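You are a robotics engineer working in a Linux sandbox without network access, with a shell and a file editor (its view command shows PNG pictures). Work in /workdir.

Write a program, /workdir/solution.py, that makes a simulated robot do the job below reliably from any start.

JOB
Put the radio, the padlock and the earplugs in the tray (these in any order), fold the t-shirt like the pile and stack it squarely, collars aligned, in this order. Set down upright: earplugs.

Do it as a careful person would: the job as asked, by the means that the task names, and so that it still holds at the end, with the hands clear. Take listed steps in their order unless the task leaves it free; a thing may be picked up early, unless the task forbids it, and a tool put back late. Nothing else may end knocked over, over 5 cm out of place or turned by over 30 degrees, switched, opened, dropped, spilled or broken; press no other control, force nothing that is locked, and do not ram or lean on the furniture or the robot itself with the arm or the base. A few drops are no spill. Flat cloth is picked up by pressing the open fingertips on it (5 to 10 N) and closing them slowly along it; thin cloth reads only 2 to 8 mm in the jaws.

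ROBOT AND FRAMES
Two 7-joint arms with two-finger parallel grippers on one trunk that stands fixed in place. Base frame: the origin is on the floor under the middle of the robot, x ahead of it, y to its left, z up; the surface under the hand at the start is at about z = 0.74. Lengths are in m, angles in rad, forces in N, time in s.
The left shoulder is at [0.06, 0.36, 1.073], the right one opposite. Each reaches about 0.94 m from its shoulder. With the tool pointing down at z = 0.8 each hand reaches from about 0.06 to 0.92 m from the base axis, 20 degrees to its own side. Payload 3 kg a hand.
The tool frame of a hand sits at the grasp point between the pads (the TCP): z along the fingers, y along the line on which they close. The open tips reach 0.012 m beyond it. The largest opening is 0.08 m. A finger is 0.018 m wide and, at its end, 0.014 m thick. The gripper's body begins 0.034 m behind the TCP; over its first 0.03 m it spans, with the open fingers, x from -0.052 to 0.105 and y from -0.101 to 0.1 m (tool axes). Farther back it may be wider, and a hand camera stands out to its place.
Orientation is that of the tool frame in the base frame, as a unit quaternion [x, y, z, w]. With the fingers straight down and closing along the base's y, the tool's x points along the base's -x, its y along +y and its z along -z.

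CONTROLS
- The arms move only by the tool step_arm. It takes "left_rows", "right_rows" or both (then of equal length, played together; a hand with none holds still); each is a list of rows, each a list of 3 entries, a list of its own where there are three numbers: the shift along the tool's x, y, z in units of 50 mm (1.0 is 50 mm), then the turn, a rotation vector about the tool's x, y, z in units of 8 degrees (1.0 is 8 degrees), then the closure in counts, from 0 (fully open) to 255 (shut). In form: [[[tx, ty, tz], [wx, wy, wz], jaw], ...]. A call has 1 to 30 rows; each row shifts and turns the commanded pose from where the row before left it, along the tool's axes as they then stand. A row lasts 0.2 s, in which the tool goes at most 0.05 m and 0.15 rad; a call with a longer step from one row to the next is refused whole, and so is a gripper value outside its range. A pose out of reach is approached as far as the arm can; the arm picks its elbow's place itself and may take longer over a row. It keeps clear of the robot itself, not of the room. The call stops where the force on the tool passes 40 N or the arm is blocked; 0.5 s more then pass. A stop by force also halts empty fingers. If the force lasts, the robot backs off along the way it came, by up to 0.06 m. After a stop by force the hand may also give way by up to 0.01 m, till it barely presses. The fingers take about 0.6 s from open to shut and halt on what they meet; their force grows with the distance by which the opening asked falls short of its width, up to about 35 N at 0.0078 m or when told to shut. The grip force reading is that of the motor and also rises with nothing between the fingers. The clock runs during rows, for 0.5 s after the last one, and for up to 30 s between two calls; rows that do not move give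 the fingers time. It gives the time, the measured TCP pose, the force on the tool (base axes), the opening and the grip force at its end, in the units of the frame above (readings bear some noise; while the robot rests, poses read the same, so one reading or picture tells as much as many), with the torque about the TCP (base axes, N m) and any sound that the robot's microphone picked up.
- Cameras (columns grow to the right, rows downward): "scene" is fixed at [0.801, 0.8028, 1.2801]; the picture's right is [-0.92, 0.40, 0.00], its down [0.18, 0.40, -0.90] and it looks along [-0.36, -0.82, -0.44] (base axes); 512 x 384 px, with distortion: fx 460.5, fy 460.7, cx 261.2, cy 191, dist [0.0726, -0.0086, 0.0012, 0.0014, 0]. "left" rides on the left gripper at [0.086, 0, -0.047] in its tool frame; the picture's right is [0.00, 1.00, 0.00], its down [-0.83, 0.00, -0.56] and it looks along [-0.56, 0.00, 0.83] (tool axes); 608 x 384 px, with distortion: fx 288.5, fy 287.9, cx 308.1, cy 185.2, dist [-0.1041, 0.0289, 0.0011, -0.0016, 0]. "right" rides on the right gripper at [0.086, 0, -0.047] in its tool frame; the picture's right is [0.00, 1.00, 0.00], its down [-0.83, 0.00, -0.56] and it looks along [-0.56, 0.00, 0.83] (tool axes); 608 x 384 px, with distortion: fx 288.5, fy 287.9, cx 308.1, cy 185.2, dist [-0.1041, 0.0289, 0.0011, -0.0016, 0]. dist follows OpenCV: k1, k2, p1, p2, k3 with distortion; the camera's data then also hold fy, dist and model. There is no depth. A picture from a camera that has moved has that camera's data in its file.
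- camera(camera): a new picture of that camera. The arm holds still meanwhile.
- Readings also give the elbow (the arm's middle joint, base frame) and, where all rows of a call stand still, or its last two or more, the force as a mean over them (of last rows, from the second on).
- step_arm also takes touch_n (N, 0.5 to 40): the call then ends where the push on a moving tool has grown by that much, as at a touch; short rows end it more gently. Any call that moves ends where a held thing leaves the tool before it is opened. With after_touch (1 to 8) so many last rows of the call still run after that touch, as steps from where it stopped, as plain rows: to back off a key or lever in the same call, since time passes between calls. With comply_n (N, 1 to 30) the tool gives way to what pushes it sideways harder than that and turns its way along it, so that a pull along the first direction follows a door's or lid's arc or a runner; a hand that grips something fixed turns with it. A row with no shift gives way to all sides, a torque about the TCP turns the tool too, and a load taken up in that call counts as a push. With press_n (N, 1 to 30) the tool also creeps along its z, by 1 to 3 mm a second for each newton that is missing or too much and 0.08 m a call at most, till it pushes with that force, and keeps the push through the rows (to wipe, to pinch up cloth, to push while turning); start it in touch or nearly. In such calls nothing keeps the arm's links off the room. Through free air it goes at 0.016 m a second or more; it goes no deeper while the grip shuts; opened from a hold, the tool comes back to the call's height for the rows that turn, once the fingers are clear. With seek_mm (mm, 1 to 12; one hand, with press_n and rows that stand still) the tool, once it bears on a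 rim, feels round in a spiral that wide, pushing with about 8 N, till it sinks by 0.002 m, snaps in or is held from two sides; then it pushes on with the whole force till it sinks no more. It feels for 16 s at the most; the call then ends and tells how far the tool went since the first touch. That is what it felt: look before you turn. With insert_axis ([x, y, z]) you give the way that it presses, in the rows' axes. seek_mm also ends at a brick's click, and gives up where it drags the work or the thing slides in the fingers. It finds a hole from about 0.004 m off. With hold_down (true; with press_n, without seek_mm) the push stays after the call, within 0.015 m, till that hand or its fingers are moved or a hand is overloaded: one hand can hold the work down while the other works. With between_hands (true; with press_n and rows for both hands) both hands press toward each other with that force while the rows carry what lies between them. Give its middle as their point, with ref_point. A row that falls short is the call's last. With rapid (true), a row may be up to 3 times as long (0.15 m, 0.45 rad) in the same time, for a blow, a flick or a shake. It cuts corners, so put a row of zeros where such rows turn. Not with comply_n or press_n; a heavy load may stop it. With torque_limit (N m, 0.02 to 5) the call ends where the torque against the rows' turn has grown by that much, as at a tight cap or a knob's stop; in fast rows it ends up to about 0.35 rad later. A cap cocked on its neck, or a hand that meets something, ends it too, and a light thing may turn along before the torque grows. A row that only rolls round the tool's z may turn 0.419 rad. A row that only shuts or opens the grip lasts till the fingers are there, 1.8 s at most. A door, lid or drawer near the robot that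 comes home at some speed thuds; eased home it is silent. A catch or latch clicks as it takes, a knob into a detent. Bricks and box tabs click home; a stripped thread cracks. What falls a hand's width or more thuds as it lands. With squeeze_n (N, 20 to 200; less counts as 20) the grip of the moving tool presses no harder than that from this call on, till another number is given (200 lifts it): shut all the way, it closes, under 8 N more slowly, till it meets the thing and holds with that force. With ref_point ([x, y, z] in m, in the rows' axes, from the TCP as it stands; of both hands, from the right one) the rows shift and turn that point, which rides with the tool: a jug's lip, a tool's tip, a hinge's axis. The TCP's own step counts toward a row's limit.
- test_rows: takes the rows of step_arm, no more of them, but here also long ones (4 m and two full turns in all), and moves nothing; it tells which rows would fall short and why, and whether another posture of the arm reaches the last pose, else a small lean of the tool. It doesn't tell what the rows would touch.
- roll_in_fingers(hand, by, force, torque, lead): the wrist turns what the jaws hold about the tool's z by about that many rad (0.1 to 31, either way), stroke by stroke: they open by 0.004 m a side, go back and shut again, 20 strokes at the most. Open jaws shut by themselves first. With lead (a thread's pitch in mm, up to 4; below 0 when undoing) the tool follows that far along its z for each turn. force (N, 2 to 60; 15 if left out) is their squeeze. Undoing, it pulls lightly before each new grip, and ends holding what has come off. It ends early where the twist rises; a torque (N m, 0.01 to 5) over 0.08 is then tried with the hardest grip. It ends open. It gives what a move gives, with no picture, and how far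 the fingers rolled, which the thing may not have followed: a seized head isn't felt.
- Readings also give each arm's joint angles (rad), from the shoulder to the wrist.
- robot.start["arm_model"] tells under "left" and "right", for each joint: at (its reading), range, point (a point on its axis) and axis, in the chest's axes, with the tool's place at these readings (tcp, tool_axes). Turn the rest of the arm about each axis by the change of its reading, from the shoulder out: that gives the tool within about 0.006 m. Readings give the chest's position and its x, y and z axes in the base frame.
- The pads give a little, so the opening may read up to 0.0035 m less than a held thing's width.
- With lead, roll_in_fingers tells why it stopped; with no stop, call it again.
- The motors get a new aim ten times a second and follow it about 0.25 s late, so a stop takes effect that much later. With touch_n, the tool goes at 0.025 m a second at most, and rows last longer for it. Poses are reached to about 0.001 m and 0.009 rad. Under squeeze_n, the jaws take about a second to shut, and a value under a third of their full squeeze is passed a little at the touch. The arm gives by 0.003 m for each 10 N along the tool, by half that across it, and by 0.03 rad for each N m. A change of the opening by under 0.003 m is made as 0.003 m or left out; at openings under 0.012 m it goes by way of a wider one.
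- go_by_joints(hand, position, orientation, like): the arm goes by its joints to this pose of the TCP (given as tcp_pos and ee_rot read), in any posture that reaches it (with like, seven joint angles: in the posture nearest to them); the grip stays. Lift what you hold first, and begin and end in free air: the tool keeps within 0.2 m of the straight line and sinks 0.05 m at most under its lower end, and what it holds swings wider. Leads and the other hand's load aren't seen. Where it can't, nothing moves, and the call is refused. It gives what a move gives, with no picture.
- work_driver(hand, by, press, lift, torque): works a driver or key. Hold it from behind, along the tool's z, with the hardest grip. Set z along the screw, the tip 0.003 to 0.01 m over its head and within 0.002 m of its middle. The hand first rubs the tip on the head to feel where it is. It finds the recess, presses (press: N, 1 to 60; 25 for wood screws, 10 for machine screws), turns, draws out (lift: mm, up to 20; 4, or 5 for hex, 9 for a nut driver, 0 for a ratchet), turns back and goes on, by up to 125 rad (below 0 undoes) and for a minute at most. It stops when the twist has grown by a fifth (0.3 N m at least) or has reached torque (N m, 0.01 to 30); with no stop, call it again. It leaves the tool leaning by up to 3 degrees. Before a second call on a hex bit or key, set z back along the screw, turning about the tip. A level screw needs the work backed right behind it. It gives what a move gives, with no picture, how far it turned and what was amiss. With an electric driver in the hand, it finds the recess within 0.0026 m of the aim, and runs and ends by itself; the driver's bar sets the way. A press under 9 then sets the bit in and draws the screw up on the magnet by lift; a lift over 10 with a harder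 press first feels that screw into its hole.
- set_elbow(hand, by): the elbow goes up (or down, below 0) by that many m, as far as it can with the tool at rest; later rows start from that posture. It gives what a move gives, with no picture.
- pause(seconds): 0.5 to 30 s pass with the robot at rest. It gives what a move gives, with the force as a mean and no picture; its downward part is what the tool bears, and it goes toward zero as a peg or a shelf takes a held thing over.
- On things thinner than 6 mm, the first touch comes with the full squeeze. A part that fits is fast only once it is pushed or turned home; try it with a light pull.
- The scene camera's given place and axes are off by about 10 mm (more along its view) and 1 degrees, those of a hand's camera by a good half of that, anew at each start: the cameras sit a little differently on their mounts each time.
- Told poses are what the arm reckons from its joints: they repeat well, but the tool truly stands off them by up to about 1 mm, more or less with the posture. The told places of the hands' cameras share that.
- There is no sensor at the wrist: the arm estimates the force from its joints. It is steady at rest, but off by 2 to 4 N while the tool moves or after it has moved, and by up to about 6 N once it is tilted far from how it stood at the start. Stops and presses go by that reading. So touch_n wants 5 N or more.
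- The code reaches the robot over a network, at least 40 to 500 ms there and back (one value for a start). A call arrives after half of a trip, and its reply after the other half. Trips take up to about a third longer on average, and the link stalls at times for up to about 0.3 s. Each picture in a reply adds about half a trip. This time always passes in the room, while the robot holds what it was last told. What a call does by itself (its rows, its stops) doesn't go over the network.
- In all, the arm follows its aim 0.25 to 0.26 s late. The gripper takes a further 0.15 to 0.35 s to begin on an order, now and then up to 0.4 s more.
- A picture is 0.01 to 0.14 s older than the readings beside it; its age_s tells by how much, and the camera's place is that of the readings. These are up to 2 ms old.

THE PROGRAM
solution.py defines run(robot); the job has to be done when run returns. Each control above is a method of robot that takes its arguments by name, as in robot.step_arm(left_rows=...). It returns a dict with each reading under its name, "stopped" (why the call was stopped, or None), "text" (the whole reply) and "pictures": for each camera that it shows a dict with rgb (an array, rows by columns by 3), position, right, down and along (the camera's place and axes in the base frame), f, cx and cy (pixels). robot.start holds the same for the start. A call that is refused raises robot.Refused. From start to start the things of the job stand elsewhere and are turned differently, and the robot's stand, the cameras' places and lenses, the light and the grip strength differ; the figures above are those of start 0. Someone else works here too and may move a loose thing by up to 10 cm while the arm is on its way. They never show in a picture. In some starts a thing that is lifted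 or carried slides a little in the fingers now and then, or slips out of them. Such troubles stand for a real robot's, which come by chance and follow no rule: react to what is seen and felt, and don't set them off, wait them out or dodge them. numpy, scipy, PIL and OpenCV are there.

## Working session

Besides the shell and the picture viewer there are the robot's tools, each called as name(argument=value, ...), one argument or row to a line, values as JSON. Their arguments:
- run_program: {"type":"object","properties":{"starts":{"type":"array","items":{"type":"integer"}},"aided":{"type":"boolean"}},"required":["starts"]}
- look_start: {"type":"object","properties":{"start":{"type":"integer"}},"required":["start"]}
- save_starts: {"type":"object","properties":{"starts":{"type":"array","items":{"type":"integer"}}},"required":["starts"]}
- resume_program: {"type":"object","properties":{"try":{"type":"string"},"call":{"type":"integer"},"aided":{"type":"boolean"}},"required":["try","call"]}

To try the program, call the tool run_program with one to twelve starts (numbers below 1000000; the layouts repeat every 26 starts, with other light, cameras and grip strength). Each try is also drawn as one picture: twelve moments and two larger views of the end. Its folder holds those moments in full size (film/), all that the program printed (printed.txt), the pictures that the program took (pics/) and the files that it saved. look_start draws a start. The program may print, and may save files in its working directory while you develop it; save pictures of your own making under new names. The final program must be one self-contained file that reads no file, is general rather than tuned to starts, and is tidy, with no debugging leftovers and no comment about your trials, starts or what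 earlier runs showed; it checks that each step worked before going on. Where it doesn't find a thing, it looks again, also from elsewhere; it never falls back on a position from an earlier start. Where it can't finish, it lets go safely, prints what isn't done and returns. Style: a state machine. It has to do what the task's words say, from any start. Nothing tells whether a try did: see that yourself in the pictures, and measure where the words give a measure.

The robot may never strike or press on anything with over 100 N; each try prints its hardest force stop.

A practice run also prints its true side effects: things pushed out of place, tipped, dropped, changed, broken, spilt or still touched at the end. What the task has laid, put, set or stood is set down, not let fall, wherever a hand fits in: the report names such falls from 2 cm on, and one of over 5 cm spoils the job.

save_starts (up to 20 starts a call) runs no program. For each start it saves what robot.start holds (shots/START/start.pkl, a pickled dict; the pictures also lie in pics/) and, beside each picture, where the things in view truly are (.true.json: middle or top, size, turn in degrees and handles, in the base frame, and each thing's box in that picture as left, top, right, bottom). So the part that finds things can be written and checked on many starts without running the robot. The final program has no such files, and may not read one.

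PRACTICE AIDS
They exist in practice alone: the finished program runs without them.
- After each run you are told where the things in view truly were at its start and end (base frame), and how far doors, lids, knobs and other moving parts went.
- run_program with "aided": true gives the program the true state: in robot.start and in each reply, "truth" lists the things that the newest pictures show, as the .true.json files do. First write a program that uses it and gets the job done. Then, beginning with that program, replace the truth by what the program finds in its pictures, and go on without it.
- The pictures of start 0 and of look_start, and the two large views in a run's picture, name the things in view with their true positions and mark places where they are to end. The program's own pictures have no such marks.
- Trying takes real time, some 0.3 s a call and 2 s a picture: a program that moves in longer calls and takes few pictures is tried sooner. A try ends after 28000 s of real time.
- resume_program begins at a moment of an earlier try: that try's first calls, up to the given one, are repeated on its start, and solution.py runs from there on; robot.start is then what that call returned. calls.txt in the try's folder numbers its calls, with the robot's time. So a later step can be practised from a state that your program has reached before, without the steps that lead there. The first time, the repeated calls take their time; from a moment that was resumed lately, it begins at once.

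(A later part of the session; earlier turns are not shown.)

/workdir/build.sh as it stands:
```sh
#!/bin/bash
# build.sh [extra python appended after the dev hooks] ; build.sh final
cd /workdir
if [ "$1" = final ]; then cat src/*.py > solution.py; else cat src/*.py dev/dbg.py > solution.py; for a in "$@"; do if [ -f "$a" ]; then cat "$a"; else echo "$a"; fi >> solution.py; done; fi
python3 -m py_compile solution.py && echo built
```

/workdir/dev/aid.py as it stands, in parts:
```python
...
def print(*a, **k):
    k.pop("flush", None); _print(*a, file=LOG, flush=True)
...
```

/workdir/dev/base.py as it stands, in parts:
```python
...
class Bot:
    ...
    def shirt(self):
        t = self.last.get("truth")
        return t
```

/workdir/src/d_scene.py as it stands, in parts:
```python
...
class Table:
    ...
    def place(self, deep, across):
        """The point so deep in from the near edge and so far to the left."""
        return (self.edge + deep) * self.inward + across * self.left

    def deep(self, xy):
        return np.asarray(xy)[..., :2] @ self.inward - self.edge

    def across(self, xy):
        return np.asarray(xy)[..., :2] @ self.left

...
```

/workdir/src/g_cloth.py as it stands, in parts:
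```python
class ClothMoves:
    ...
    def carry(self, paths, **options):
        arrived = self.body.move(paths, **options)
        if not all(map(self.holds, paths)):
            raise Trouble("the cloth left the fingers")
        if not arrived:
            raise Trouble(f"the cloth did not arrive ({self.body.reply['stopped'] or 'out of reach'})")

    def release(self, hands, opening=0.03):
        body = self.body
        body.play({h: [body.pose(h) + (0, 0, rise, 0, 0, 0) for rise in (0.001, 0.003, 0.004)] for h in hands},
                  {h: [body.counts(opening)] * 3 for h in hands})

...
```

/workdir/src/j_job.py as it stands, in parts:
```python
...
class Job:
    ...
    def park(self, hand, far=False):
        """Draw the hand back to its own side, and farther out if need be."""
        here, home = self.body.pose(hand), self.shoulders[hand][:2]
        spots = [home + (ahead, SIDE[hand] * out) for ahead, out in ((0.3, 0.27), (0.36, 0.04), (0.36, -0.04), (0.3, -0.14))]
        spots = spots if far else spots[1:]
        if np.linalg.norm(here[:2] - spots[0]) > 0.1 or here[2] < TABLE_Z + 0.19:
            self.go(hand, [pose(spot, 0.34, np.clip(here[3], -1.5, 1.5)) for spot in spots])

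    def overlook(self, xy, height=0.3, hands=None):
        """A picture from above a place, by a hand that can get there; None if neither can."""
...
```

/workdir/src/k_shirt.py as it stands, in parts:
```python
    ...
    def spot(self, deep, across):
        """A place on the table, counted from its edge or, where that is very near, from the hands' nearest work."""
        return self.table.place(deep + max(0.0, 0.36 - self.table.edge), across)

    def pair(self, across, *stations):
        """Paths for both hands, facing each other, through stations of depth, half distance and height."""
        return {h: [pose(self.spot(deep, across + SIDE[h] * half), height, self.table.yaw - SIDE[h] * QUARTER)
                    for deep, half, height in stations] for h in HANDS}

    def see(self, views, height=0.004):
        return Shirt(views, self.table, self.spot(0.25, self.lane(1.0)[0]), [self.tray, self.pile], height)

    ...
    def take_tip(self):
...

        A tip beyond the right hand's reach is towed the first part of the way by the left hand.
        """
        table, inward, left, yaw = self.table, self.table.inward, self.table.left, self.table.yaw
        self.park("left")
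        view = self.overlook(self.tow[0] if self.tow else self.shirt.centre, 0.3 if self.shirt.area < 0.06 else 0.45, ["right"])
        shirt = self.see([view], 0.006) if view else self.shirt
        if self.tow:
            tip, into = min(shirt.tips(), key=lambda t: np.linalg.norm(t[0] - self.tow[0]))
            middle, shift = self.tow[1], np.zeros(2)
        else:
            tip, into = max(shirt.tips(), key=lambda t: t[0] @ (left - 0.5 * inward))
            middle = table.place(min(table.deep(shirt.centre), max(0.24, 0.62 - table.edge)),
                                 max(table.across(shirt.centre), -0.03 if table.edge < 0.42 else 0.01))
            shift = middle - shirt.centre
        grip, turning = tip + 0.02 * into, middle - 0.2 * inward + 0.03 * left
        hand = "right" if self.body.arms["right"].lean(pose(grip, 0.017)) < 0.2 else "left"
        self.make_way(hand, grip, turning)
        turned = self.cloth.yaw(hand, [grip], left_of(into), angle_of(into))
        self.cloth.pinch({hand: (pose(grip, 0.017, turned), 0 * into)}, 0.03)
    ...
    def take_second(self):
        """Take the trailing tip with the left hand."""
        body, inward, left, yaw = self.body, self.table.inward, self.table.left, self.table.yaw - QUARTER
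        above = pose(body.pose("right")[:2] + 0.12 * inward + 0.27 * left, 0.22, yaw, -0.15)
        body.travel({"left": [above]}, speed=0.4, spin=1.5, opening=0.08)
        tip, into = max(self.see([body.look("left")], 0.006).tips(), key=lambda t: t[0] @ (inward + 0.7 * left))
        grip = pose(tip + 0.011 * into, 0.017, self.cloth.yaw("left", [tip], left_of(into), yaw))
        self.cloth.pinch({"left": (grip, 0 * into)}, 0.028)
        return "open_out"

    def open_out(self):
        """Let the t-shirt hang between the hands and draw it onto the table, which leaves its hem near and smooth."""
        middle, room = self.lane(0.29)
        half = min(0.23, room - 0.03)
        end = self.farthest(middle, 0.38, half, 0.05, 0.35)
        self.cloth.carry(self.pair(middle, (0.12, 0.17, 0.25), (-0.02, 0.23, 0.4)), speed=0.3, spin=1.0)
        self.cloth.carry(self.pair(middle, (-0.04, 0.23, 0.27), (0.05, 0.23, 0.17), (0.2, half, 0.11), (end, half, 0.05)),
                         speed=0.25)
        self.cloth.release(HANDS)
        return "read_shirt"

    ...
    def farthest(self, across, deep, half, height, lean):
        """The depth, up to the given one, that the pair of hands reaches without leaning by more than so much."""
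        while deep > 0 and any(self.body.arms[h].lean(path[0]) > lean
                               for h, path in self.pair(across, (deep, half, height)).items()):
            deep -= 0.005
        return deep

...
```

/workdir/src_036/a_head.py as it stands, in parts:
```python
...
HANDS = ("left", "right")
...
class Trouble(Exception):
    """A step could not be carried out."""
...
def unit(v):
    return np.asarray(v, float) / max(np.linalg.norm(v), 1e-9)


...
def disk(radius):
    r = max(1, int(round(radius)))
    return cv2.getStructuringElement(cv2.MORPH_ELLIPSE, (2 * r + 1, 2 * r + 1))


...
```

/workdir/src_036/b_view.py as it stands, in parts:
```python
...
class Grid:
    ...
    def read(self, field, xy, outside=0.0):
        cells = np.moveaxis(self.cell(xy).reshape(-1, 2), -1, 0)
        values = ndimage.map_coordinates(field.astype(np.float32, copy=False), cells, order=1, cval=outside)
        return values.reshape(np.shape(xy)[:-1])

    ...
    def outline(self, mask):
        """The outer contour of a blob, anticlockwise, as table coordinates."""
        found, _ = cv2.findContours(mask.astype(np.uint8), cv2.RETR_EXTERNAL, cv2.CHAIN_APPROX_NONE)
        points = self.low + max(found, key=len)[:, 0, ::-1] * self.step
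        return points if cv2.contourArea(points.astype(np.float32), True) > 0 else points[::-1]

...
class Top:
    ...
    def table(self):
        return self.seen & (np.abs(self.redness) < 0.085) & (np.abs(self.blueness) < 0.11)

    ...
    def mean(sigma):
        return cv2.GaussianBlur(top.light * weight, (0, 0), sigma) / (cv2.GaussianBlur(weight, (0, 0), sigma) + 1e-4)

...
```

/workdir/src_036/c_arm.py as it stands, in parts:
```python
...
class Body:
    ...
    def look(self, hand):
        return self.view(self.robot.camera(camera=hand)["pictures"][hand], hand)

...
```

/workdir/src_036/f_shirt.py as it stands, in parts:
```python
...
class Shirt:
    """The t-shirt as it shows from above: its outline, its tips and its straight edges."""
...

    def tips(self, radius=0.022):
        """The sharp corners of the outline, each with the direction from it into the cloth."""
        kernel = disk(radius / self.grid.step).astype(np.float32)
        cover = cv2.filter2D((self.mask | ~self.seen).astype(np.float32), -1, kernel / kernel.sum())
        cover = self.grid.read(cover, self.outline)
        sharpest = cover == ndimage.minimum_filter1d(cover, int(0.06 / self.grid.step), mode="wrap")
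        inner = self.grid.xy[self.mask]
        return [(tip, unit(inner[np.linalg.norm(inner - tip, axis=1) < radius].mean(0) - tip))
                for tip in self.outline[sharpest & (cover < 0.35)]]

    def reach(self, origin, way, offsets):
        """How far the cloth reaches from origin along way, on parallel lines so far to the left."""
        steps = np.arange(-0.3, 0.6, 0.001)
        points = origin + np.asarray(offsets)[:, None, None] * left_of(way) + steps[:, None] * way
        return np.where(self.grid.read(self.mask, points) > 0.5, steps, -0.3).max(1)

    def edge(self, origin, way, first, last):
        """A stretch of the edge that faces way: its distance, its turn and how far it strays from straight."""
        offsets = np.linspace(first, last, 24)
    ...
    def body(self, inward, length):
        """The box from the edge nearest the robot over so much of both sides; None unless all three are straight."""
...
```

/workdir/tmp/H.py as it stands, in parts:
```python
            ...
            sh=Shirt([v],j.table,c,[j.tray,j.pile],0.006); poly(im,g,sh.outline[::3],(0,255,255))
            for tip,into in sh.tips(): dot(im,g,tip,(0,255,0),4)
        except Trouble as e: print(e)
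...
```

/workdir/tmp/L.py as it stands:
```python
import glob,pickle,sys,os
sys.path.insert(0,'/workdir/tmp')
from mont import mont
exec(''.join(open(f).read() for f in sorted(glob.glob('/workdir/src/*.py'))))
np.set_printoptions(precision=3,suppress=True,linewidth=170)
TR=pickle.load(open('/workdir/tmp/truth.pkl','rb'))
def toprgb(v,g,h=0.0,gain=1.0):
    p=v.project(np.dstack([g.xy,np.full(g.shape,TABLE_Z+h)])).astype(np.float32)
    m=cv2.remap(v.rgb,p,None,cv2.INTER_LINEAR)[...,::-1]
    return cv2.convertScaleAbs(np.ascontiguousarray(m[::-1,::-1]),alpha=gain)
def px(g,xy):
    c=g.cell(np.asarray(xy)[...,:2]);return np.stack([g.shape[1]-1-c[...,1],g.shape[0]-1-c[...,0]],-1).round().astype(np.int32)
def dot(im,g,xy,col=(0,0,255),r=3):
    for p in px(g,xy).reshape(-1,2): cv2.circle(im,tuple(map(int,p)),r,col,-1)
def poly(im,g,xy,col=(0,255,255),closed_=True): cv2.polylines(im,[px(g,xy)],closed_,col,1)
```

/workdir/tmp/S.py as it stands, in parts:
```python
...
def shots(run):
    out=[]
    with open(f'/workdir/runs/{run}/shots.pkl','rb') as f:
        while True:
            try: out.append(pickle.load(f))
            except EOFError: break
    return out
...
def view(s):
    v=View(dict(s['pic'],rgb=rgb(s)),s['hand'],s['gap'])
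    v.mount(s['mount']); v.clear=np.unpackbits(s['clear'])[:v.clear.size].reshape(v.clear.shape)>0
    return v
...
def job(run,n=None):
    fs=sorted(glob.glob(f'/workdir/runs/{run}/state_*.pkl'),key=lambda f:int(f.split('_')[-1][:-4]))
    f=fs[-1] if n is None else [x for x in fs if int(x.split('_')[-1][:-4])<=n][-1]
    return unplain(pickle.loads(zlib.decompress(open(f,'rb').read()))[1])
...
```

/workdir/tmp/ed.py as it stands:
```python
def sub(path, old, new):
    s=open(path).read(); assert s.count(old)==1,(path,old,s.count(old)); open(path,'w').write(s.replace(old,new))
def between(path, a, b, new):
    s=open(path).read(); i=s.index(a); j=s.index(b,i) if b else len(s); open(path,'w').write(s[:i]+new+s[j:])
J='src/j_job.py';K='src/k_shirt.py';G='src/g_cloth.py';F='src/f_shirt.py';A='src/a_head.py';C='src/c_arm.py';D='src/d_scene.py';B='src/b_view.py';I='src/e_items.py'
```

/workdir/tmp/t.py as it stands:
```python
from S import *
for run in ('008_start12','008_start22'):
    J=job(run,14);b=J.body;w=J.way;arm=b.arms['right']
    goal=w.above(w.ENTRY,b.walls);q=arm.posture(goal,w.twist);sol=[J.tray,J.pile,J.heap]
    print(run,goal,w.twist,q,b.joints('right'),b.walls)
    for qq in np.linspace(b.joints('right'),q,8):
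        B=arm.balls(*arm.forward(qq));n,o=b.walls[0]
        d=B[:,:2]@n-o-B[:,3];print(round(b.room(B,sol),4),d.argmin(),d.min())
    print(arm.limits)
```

View /workdir/tmp/a.png

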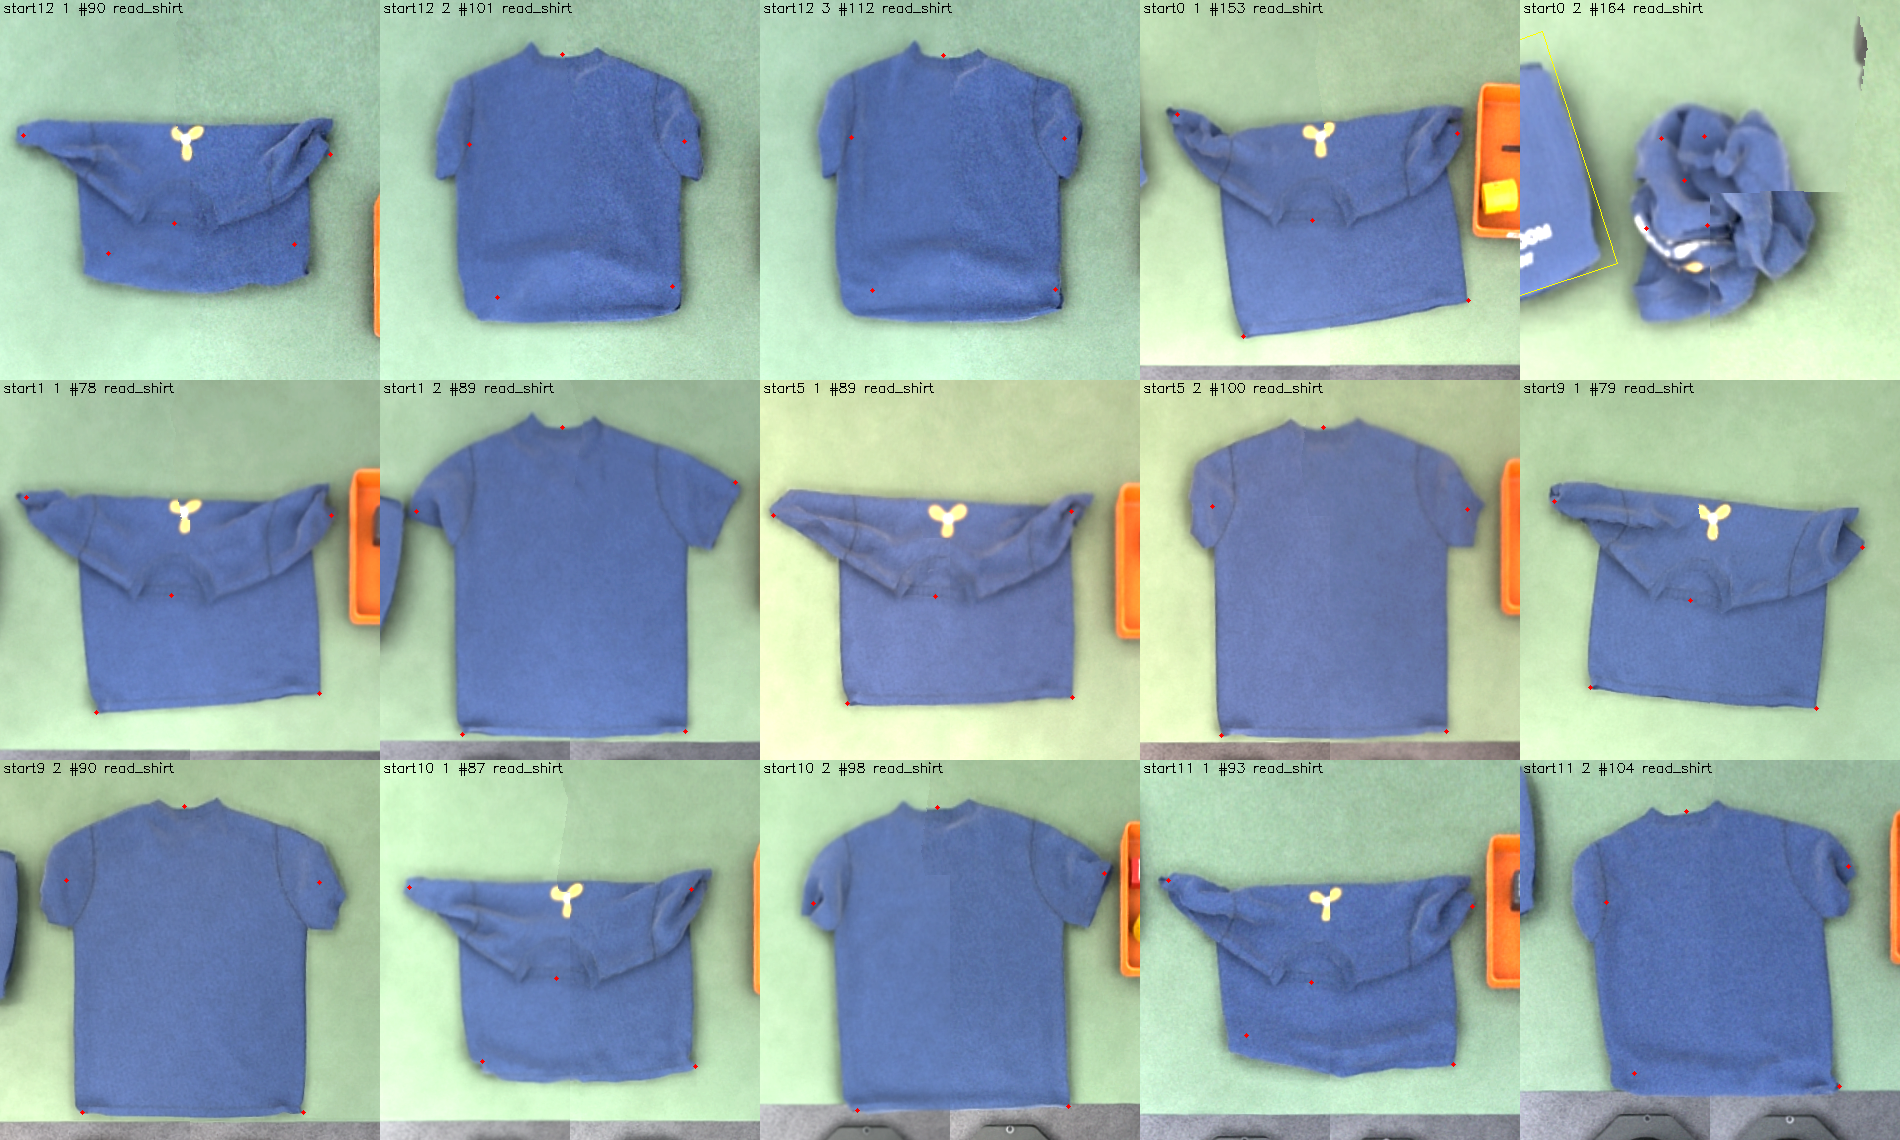

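```bash
cd /workdir; export PYTHONPATH=$PYTHONPATH:tmp; python3 - <<'E'
from ed import *
between(F,'''    def tips(self''','''    def reach(self''','''    def tips(self, radius=0.022):
        """The corners of the outline, each with the direction from it into the cloth and how blunt it is."""
        kernel = disk(radius / self.grid.step).astype(np.float32)
        cover = cv2.filter2D((self.mask | ~self.seen).astype(np.float32), -1, kernel / kernel.sum())
        cover = self.grid.read(cover, self.outline)
        corners = (cover == ndimage.minimum_filter1d(cover, int(0.06 / self.grid.step), mode="wrap")) & (cover < 0.46)
        inner = self.grid.xy[self.mask]
        return [(tip, unit(inner[np.linalg.norm(inner - tip, axis=1) < radius].mean(0) - tip), blunt)
                for tip, blunt in zip(self.outline[corners], cover[corners])]

    def tip(self, merit):
        """The corner of most merit, of which the sharper ones get a little more, and the way into the cloth."""
        tips = self.tips()
        if not tips:
            raise Trouble("the t-shirt shows no tip")
        return max(tips, key=lambda t: merit(t[0]) - 0.25 * t[2])[:2]

''')
sub(K,'''min(shirt.tips(), key=lambda t: np.linalg.norm(t[0] - self.tow[0]))''','''shirt.tip(lambda xy: -np.linalg.norm(xy - self.tow[0]))''')
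sub(K,'''max(shirt.tips(), key=lambda t: t[0] @ (left - 0.5 * inward))''','''shirt.tip(lambda xy: xy @ unit(left - inward))''')
sub(K,'''max(self.see([body.look("left")], 0.006).tips(), key=lambda t: t[0] @ (inward + 0.7 * left))''','''self.see([body.look("left")], 0.006).tip(lambda xy: xy @ unit(inward + 0.7 * left))''')
between(K,'''        end = self.farthest(middle, 0.38''','''        self.cloth.release(HANDS)''','''        start = max(-0.04, 0.305 - self.table.edge)
        low = 0.27 if start < -0.025 else 0.365
        start -= self.table.deep(self.spot(0, 0))
        end = self.farthest(middle, start + 0.42, half, 0.05, 0.35)
        self.cloth.carry(self.pair(middle, (0.12, 0.17, 0.25), (start + 0.02, 0.23, 0.4)), speed=0.3, spin=1.0)
        self.cloth.carry(self.pair(middle, (start, 0.23, low), (start + 0.09, 0.23, low - 0.09),
                                   (start + 0.24, half, low / 2 - 0.025), (end, half, 0.05)), speed=0.25)
''')
sub('tmp/H.py','for tip,into in sh.tips(): dot(im,g,tip,(0,255,0),4)','''for tip,into,b in sh.tips(): dot(im,g,tip,(0,255,0) if b<0.35 else (255,255,0),4)
            way=unit(j.table.left-j.table.inward) if x['state']=='take_tip' else unit(j.table.inward+0.7*j.table.left)
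            dot(im,g,sh.tip(lambda xy: xy@way)[0],(255,0,255),3)''')
E
python3 tmp/H.py 6 310 take_tip,take_second $(ls runs | grep -E "^01[56]_")
```

```text
the t-shirt is not in view
```

View /workdir/tmp/a.png

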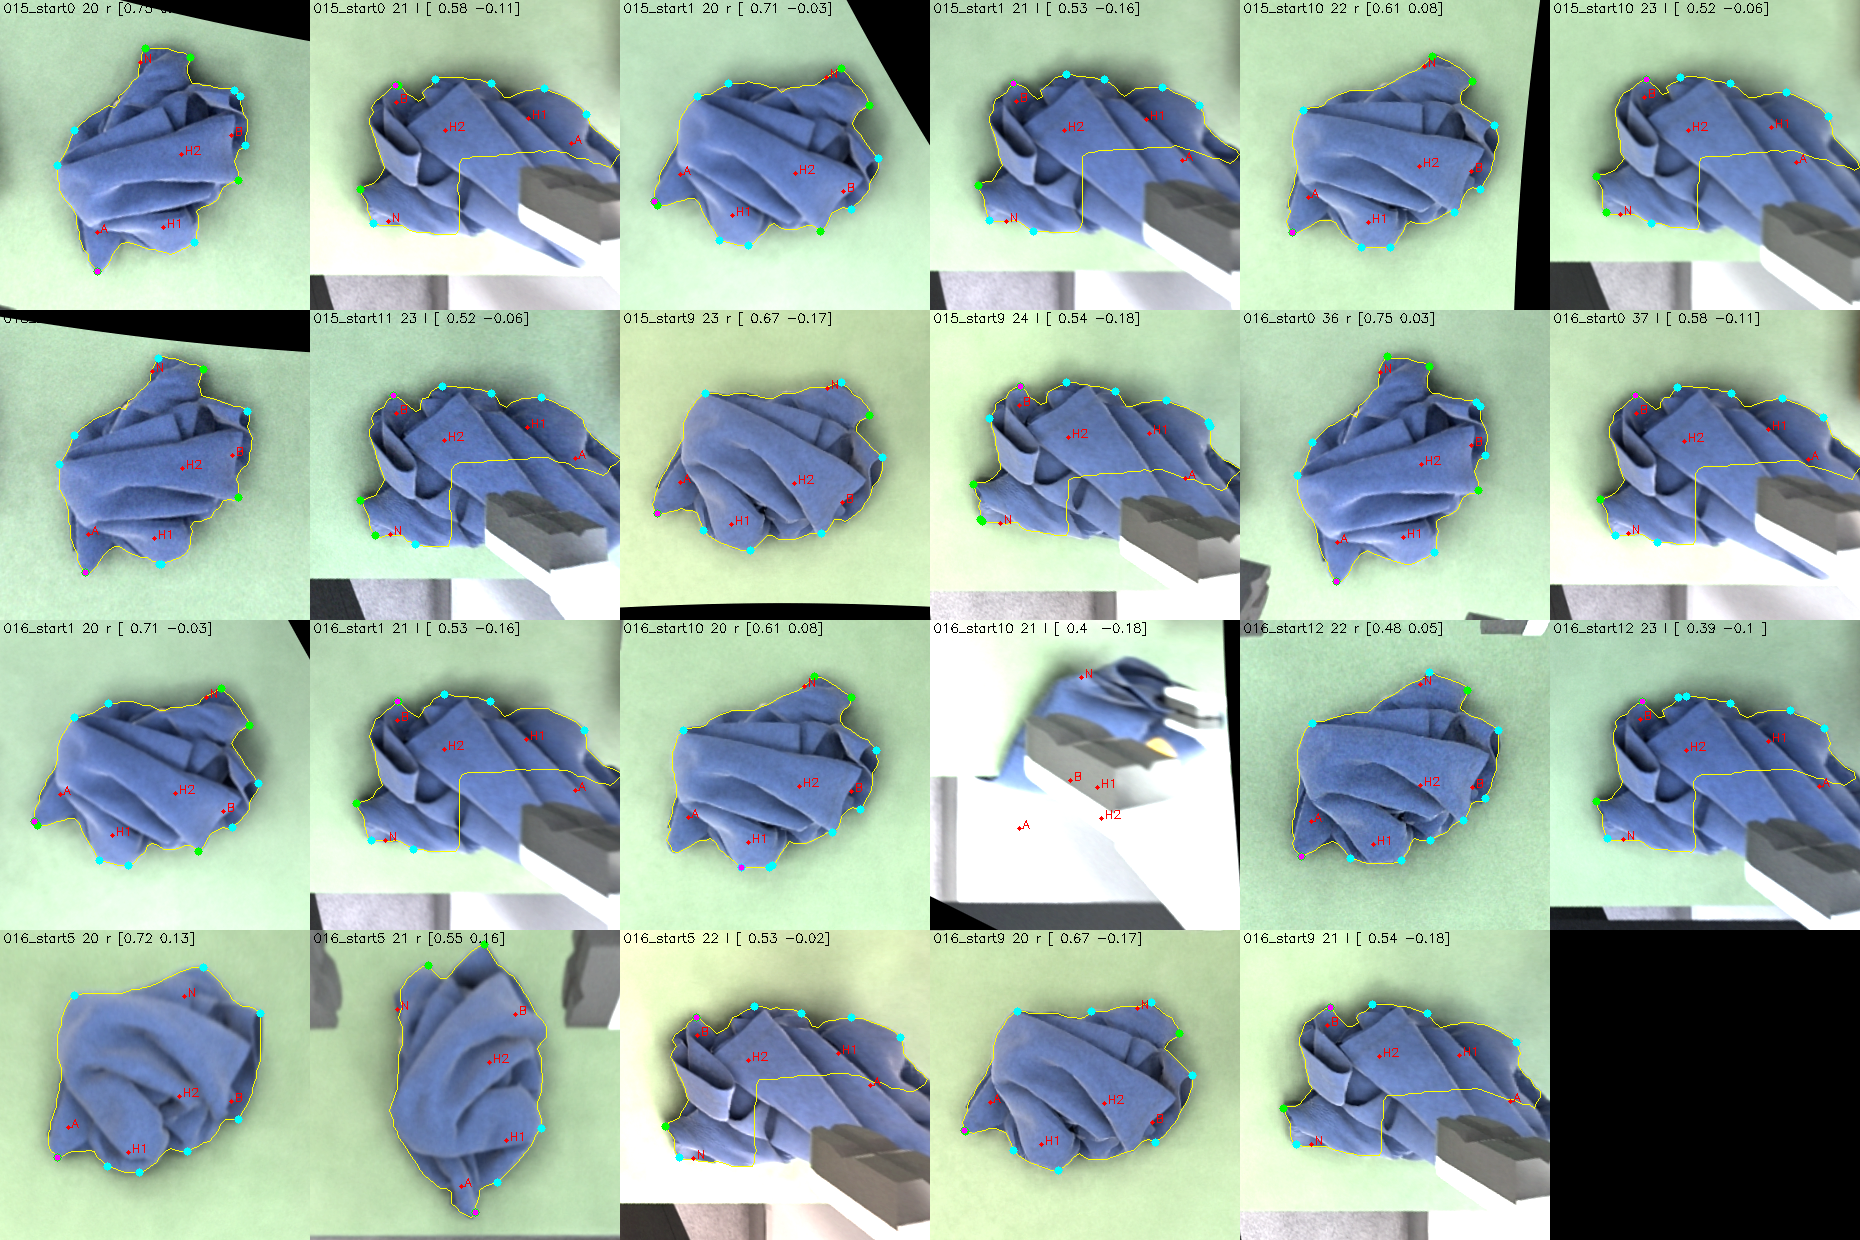

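```bash
cd /workdir; export PYTHONPATH=$PYTHONPATH:tmp; python3 - <<'E'
from S import *
S=shots('016_start10'); j=job('016_start10'); x=S[20]; v=view(x); c=np.array(x['truth']['blue t-shirt']['centre'][:2])
sh=Shirt([v],j.table,c,[j.tray,j.pile],0.006)
im=(sh.mask*120+sh.seen*100).astype(np.uint8)[::-1,::-1]
cv2.imwrite('tmp/a.png',np.hstack([cv2.cvtColor(im,cv2.COLOR_GRAY2BGR),toprgb(v,sh.grid,0.006)]))
E
```

```text
(no output)
```

View /workdir/tmp/a.png

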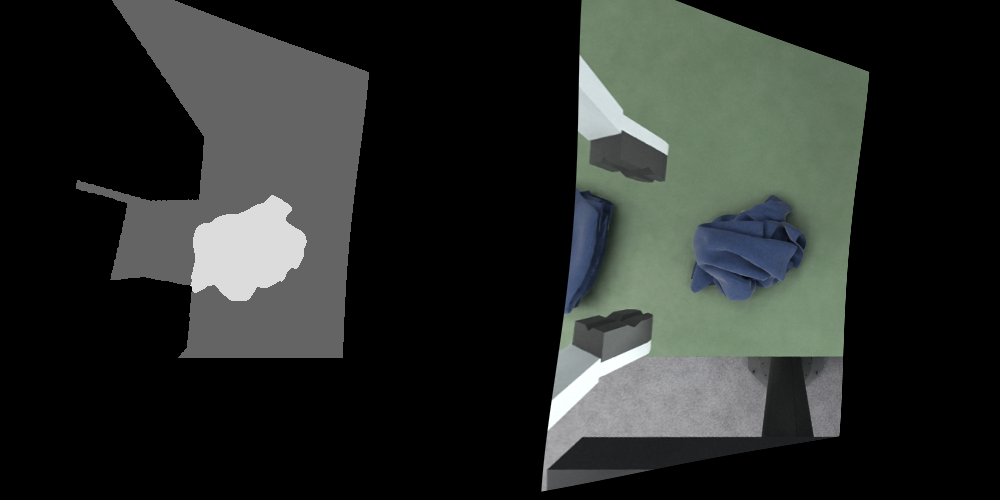

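```bash
cd /workdir; export PYTHONPATH=$PYTHONPATH:tmp; python3 - <<'E'
from ed import *
between(K,'''        self.park("left")
        view = self.overlook(self.tow[0]''','''        grip, turning =''','''        self.park("left")
        if self.tow:
            (tip, middle), into, shift = self.tow, inward, np.zeros(2)
        else:
            tip, into = self.shirt.tip(lambda xy: xy @ unit(left - inward))
            middle = table.place(min(table.deep(self.shirt.centre), max(0.24, 0.62 - table.edge)),
                                 max(table.across(self.shirt.centre), -0.03 if table.edge < 0.42 else 0.01))
            shift = middle - self.shirt.centre
        view = self.overlook(tip, 0.3, ["right"])
        if view:
            tip, into = self.see([view], 0.006).tip(lambda xy: -np.linalg.norm(xy - tip))
''')
E
python3 - <<'E'
from S import *
for r in sorted(os.listdir('runs')):
    if r[:3] not in ('015','016'): continue
    S=shots(r); j=job(r); G=[x for x in S if x['state']=='read_shirt'][:2]
    if len(G)<2: continue
    t=G[-1]['truth']['blue t-shirt']; sh=j.see([view(x) for x in G],0.005); way=unit(j.table.left-j.table.inward)
    tips=sorted([(round(float((p-sh.centre)@way-0.25*b),3),(p-t['own_corners'][3][:2]).round(3).tolist()) for p,i,b in sh.tips()])[::-1]
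    print(r,tips[:3])
E
./build.sh dev/t.py
```

```text
015_start0 [(0.055, [-0.035, -0.006]), (-0.029, [-0.019, -0.052]), (-0.052, [-0.013, -0.086])]
015_start1 [(0.036, [-0.027, 0.017]), (-0.019, [-0.065, -0.069]), (-0.088, [-0.053, -0.149])]
015_start10 [(0.057, [-0.034, 0.009]), (-0.011, [-0.042, -0.041]), (-0.03, [-0.048, -0.083])]
015_start11 [(0.03, [-0.033, 0.001]), (-0.047, [-0.027, -0.059]), (-0.072, [-0.019, -0.091])]
015_start19 [(0.042, [-0.031, 0.016]), (-0.029, [-0.059, -0.076]), (-0.104, [-0.037, -0.154])]
015_start9 [(0.036, [-0.029, 0.019]), (-0.008, [-0.053, -0.027]), (-0.018, [-0.069, -0.065])]
016_start0 [(0.047, [-0.033, -0.003]), (-0.028, [-0.019, -0.053]), (-0.055, [-0.013, -0.085])]
016_start1 [(0.037, [-0.028, 0.015]), (-0.011, [-0.066, -0.065]), (-0.065, [-0.058, -0.117])]
016_start10 [(0.056, [-0.034, 0.008]), (-0.009, [-0.044, -0.044]), (-0.025, [-0.05, -0.078])]
016_start12 [(0.057, [-0.036, 0.008]), (-0.018, [-0.04, -0.044]), (-0.039, [-0.042, -0.09])]
016_start5 [(0.047, [-0.032, 0.009]), (-0.008, [-0.044, -0.043]), (-0.024, [-0.05, -0.077])]
016_start9 [(0.035, [-0.029, 0.018]), (-0.01, [-0.051, -0.026]), (-0.014, [-0.069, -0.064])]
built
```

run_program(
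  starts=[12,3,2,9,8,19],
  aided=true,
)

```text
start 12: the program ran to its end; ended at 276 s after 136 calls; force stops 0; side effects: none; picture: runs/038_start12/film.png
truly, at the start (base frame, m): radio middle [0.348, -0.288, 0.755], turned 147.0 degrees; shirt tray top [0.54, -0.4, 0.744], turned -90.0 degrees; padlock middle [0.351, -0.09, 0.75], turned 116.0 degrees; earplugs middle [0.404, 0.324, 0.762], turned -136.0 degrees; blue t-shirt middle [0.484, 0.048, 0.77], its own corners (two of the hem, then the upper outer ends) [[0.407, 0.071, 0.742], [0.472, 0.02, 0.744], [0.47, -0.037, 0.741], [0.432, 0.139, 0.741]], the middle of its top edge [0.583, 0.02, 0.749], 18% lying open; tray middle [0.54, -0.4, 0.76], turned -90.0 degrees; folded blue t-shirt middle [0.601, 0.466, 0.771], turned -88.0 degrees; folded blue t-shirt middle [0.61, 0.471, 0.75], turned -90.0 degrees
truly, at the end (base frame, m): radio middle [0.576, -0.409, 0.759], turned -180.0 degrees; shirt tray top [0.54, -0.4, 0.744], turned -90.0 degrees; padlock middle [0.493, -0.433, 0.754], turned 90.0 degrees; earplugs middle [0.496, -0.384, 0.766], turned 89.0 degrees; blue t-shirt middle [0.431, -0.008, 0.745], its own corners (two of the hem, then the upper outer ends) [[0.198, -0.078, 0.703], [0.211, 0.026, 0.722], [0.52, 0.019, 0.751], [0.503, -0.005, 0.762]], the middle of its top edge [0.647, 0.004, 0.742], 49% lying open
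truly, parts that move: brown mailer right inner wall turns from 90 (shut) to 0 (open) degrees: -0 at the start, -0 to -0 on the way, -0 at the end; brown mailer right wall top turns from 90 (shut) to 0 (open) degrees: -0 at the start, -0 to -0 on the way, -0 at the end; brown mailer right outer wall turns from 90 (shut) to 0 (open) degrees: -0 at the start, -0 to -0 on the way, -0 at the end; brown mailer right front ear turns from 90 (shut) to 0 (open) degrees: -0 at the start, -0 to -0 on the way, -0 at the end; brown mailer right back ear turns from 90 (shut) to 0 (open) degrees: 0 at the start, 0 to 0 on the way, 0 at the end
Not done: the t-shirt not folded and stacked

start 3: the program ran to its end; ended at 471 s after 253 calls; force stops 0; side effects: shirt pile was pushed out of place; picture: runs/038_start3/film.png
truly, at the start (base frame, m): radio middle [0.468, -0.342, 0.755], turned 10.0 degrees; shirt tray top [0.64, -0.4, 0.744], turned -90.0 degrees; padlock middle [0.548, -0.109, 0.75], turned 139.0 degrees; earplugs middle [0.391, 0.427, 0.762], turned 59.0 degrees; blue t-shirt middle [0.594, 0.023, 0.77], its own corners (two of the hem, then the upper outer ends) [[0.515, 0.009, 0.742], [0.596, -0.008, 0.744], [0.62, -0.06, 0.741], [0.506, 0.08, 0.741]], the middle of its top edge [0.694, 0.043, 0.749], 17% lying open; folded blue t-shirt middle [0.623, 0.425, 0.771], turned -78.0 degrees; folded blue t-shirt middle [0.633, 0.437, 0.75], turned -80.0 degrees; tray middle [0.64, -0.4, 0.76], turned -90.0 degrees
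truly, at the end (base frame, m): radio middle [0.676, -0.406, 0.759], turned 0.0 degrees; shirt tray top [0.64, -0.4, 0.744], turned -90.0 degrees; padlock middle [0.593, -0.432, 0.754], turned -90.0 degrees; earplugs middle [0.595, -0.384, 0.766], turned -73.0 degrees; blue t-shirt middle [0.452, 0.35, 0.792], its own corners (two of the hem, then the upper outer ends) [[0.558, 0.441, 0.799], [0.592, 0.302, 0.793], [0.45, 0.342, 0.786], [0.446, 0.372, 0.786]], the middle of its top edge [0.564, 0.376, 0.788], 31% lying open
truly, parts that move: brown mailer right inner wall turns from 90 (shut) to 0 (open) degrees: -0 at the start, -0 to -0 on the way, -0 at the end; brown mailer right wall top turns from 90 (shut) to 0 (open) degrees: -0 at the start, -0 to -0 on the way, -0 at the end; brown mailer right outer wall turns from 90 (shut) to 0 (open) degrees: -0 at the start, -0 to -0 on the way, -0 at the end; brown mailer right front ear turns from 90 (shut) to 0 (open) degrees: -0 at the start, -0 to -0 on the way, -0 at the end
pick_item: the fingers met something beside the earplugs
read_shirt: it found no way there; nothing moved
stack: the cloth left the fingers
stack: the fingers took no cloth
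return_pile: the arm did not get there (out of reach)
read_shirt: the t-shirt is not in view
read_shirt: the t-shirt is not in view
read_shirt: the t-shirt is not in view
Done.

start 2: the program ran to its end; ended at 311 s after 176 calls; force stops 0; side effects: none; picture: runs/038_start2/film.png
truly, at the start (base frame, m): radio middle [0.503, -0.216, 0.755], turned -70.0 degrees; shirt tray top [0.69, -0.4, 0.744], turned -90.0 degrees; padlock middle [0.439, -0.355, 0.75], turned -92.0 degrees; earplugs middle [0.474, 0.27, 0.762], turned -19.0 degrees; blue t-shirt middle [0.631, 0.039, 0.77], its own corners (two of the hem, then the upper outer ends) [[0.553, 0.058, 0.742], [0.62, 0.01, 0.744], [0.62, -0.047, 0.741], [0.575, 0.127, 0.741]], the middle of its top edge [0.731, 0.015, 0.749], 18% lying open; tray middle [0.69, -0.4, 0.76], turned -90.0 degrees; folded blue t-shirt middle [0.688, 0.446, 0.771], turned -106.0 degrees; folded blue t-shirt middle [0.697, 0.445, 0.75], turned -108.0 degrees
truly, at the end (base frame, m): radio middle [0.708, -0.426, 0.759], turned -89.0 degrees; shirt tray top [0.69, -0.4, 0.744], turned -90.0 degrees; padlock middle [0.734, -0.354, 0.754], turned -178.0 degrees; earplugs middle [0.654, -0.341, 0.766], turned -153.0 degrees; blue t-shirt middle [0.594, -0.001, 0.745], its own corners (two of the hem, then the upper outer ends) [[0.369, -0.036, 0.723], [0.364, 0.066, 0.731], [0.677, 0.009, 0.753], [0.684, -0.036, 0.752]], the middle of its top edge [0.813, -0.014, 0.742], 52% lying open
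truly, parts that move: brown mailer right inner wall turns from 90 (shut) to 0 (open) degrees: -0 at the start, -0 to -0 on the way, -0 at the end; brown mailer right front ear turns from 90 (shut) to 0 (open) degrees: -0 at the start, -0 to -0 on the way, -0 at the end; brown mailer right wall top turns from 90 (shut) to 0 (open) degrees: -0 at the start, -0 to -0 on the way, -0 at the end; brown mailer right outer wall turns from 90 (shut) to 0 (open) degrees: -0 at the start, -0 to -0 on the way, -0 at the end
Not done: the t-shirt not folded and stacked

start 9: the program ran to its end; ended at 239 s after 135 calls; force stops 0; side effects: none; picture: runs/038_start9/film.png
truly, at the start (base frame, m): radio middle [0.457, -0.486, 0.755], turned -180.0 degrees; shirt tray top [0.69, -0.65, 0.744], turned -90.0 degrees; padlock middle [0.575, -0.361, 0.75], turned 135.0 degrees; earplugs middle [0.562, -0.021, 0.762], turned 49.0 degrees; blue t-shirt middle [0.667, -0.166, 0.77], its own corners (two of the hem, then the upper outer ends) [[0.601, -0.119, 0.742], [0.646, -0.188, 0.744], [0.625, -0.241, 0.741], [0.647, -0.063, 0.741]], the middle of its top edge [0.75, -0.224, 0.749], 18% lying open; folded blue t-shirt middle [0.685, 0.224, 0.771], turned -92.0 degrees; folded blue t-shirt middle [0.694, 0.225, 0.75], turned -95.0 degrees
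truly, at the end (base frame, m): radio middle [0.728, -0.656, 0.759], turned -180.0 degrees; shirt tray top [0.69, -0.65, 0.744], turned -90.0 degrees; padlock middle [0.633, -0.681, 0.754], turned 90.0 degrees; earplugs middle [0.643, -0.626, 0.766], turned 4.0 degrees; blue t-shirt middle [0.647, -0.111, 0.747], its own corners (two of the hem, then the upper outer ends) [[0.395, -0.16, 0.748], [0.412, -0.085, 0.763], [0.737, -0.076, 0.75], [0.747, -0.079, 0.761]], the middle of its top edge [0.869, -0.117, 0.744], 55% lying open
truly, parts that move: brown mailer right inner wall turns from 90 (shut) to 0 (open) degrees: -0 at the start, -0 to -0 on the way, -0 at the end; brown mailer right front ear turns from 90 (shut) to 0 (open) degrees: -0 at the start, -0 to -0 on the way, -0 at the end; brown mailer right wall top turns from 90 (shut) to 0 (open) degrees: -0 at the start, -0 to -0 on the way, -0 at the end; brown mailer right outer wall turns from 90 (shut) to 0 (open) degrees: -0 at the start, -0 to -0 on the way, -0 at the end; brown mailer right back ear turns from 90 (shut) to 0 (open) degrees: 0 at the start, 0 to 0 on the way, 0 at the end
Not done: the t-shirt not folded and stacked

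start 8: the program ran to its end; ended at 331 s after 186 calls; force stops 0; side effects: none; picture: runs/038_start8/film.png
truly, at the start (base frame, m): radio middle [0.657, -0.236, 0.755], turned -119.0 degrees; shirt tray top [0.74, -0.45, 0.744], turned -90.0 degrees; padlock middle [0.571, -0.345, 0.75], turned 58.0 degrees; earplugs middle [0.588, 0.127, 0.762], turned 14.0 degrees; blue t-shirt middle [0.723, -0.021, 0.77], its own corners (two of the hem, then the upper outer ends) [[0.645, -0.004, 0.742], [0.714, -0.049, 0.744], [0.716, -0.107, 0.741], [0.664, 0.066, 0.741]], the middle of its top edge [0.823, -0.04, 0.749], 18% lying open; folded blue t-shirt middle [0.752, 0.402, 0.771], turned -90.0 degrees; folded blue t-shirt middle [0.76, 0.405, 0.75], turned -92.0 degrees; tray middle [0.74, -0.45, 0.76], turned -90.0 degrees
truly, at the end (base frame, m): radio middle [0.78, -0.462, 0.759], turned 1.0 degrees; shirt tray top [0.74, -0.45, 0.744], turned -90.0 degrees; padlock middle [0.693, -0.485, 0.754], turned 90.0 degrees; earplugs middle [0.696, -0.432, 0.766], turned 13.0 degrees; blue t-shirt middle [0.604, 0.022, 0.742], its own corners (two of the hem, then the upper outer ends) [[0.392, -0.032, 0.682], [0.414, 0.073, 0.689], [0.706, 0.058, 0.759], [0.69, 0.001, 0.755]], the middle of its top edge [0.812, -0.028, 0.742], 44% lying open
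Not done: the t-shirt not folded and stacked

start 19: the program ran to its end; ended at 220 s after 124 calls; force stops 0; side effects: none; picture: runs/038_start19/film.png
truly, at the start (base frame, m): radio middle [0.583, -0.29, 0.755], turned 11.0 degrees; shirt tray top [0.79, -0.35, 0.744], turned -90.0 degrees; padlock middle [0.719, -0.164, 0.75], turned -28.0 degrees; earplugs middle [0.602, 0.357, 0.762], turned 65.0 degrees; blue t-shirt middle [0.759, 0.129, 0.77], its own corners (two of the hem, then the upper outer ends) [[0.689, 0.168, 0.742], [0.742, 0.104, 0.744], [0.727, 0.049, 0.741], [0.727, 0.229, 0.741]], the middle of its top edge [0.85, 0.082, 0.749], 18% lying open
truly, at the end (base frame, m): radio middle [0.83, -0.357, 0.759], turned 0.0 degrees; shirt tray top [0.79, -0.35, 0.744], turned -90.0 degrees; padlock middle [0.744, -0.378, 0.754], turned -1.0 degrees; earplugs middle [0.745, -0.289, 0.766], turned 110.0 degrees; blue t-shirt middle [0.708, 0.015, 0.746], its own corners (two of the hem, then the upper outer ends) [[0.477, -0.17, 0.725], [0.473, 0.174, 0.719], [0.803, 0.213, 0.741], [0.839, -0.197, 0.745]], the middle of its top edge [0.812, 0.031, 0.742], 77% lying open
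shake_out: the fingers took no cloth
Not done: the t-shirt not folded and stacked
```

```bash
cd /workdir; export PYTHONPATH=$PYTHONPATH:tmp; for s in 12 3 2 9 8 19; do echo "== $s"; grep -E "^STATE|TROUBLE" runs/038_start$s/log.txt | sed -n '/read_shirt/,$p' | sed -E 's/STATE ([a-z_]+) after #([0-9]+).*/\1@\2/; s/read_shirt@/r/' | cut -c1-110 | tr '\n' ' '; echo; done; python3 tmp/V.py 7 270 038_start12:1.. 038_start2:1.. 038_start9:1..
```

```text
== 12
r56 take_tip@62 take_second@69 open_out@74 r77 shake_out@81 r88 fold_side@92 r97 fold_side@101 r106 fold_side@110 r115 fold_side@119 r124 pull_back@128 r133 
== 3
r65 TROUBLE read_shirt it found no way there; nothing moved line 1542 r68 take_tip@72 take_second@79 open_out@84 r87 shake_out@91 r98 fold_side@102 r107 fold_side@111 r116 fold_side@120 r125 fold_side@129 r134 pull_back@138 r143 pull_back@146 r151 fold_half@154 line_up@165 slide_packet@170 line_up@175 push_pile@180 line_up@185 stack@189 TROUBLE stack the cloth left the fingers line 1857 r198 line_up@201 stack@206 TROUBLE stack the fingers took no cloth line 1850 r214 line_up@217 slide_packet@222 line_up@226 stack@231 check_stack@240 return_pile@243 TROUBLE return_pile the arm did not get there (out of reach) line 1878 r244 TROUBLE read_shirt the t-shirt is not in view line 1542 r247 TROUBLE read_shirt the t-shirt is not in view line 1542 r250 TROUBLE read_shirt the t-shirt is not in view line 1542 
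== 2
r56 take_tip@62 take_second@69 open_out@74 r77 shake_out@81 r88 fold_side@92 r97 fold_side@101 r106 fold_side@110 r115 fold_side@119 r124 pull_back@128 r133 pull_back@136 r141 pull_back@144 r149 pull_back@152 r157 pull_back@160 r165 pull_back@168 r173 pull_back@176 
== 9
r55 take_tip@61 take_second@68 open_out@73 r76 shake_out@80 r87 fold_side@91 r96 fold_side@100 r105 fold_side@109 r114 fold_side@118 r123 pull_back@127 r132 
== 8
r55 take_tip@61 take_second@68 open_out@73 r76 shake_out@80 r87 shake_out@91 r98 fold_side@102 r107 fold_side@111 r116 fold_side@120 r125 fold_side@129 r134 pull_back@138 r143 pull_back@146 r151 pull_back@154 r159 pull_back@162 r167 pull_back@170 r175 pull_back@178 r183 pull_back@186 
== 19
r69 take_tip@75 take_tip@85 take_second@93 open_out@98 r101 shake_out@105 r112 shake_out@116 TROUBLE shake_out the fingers took no cloth line 1612 r121 
```

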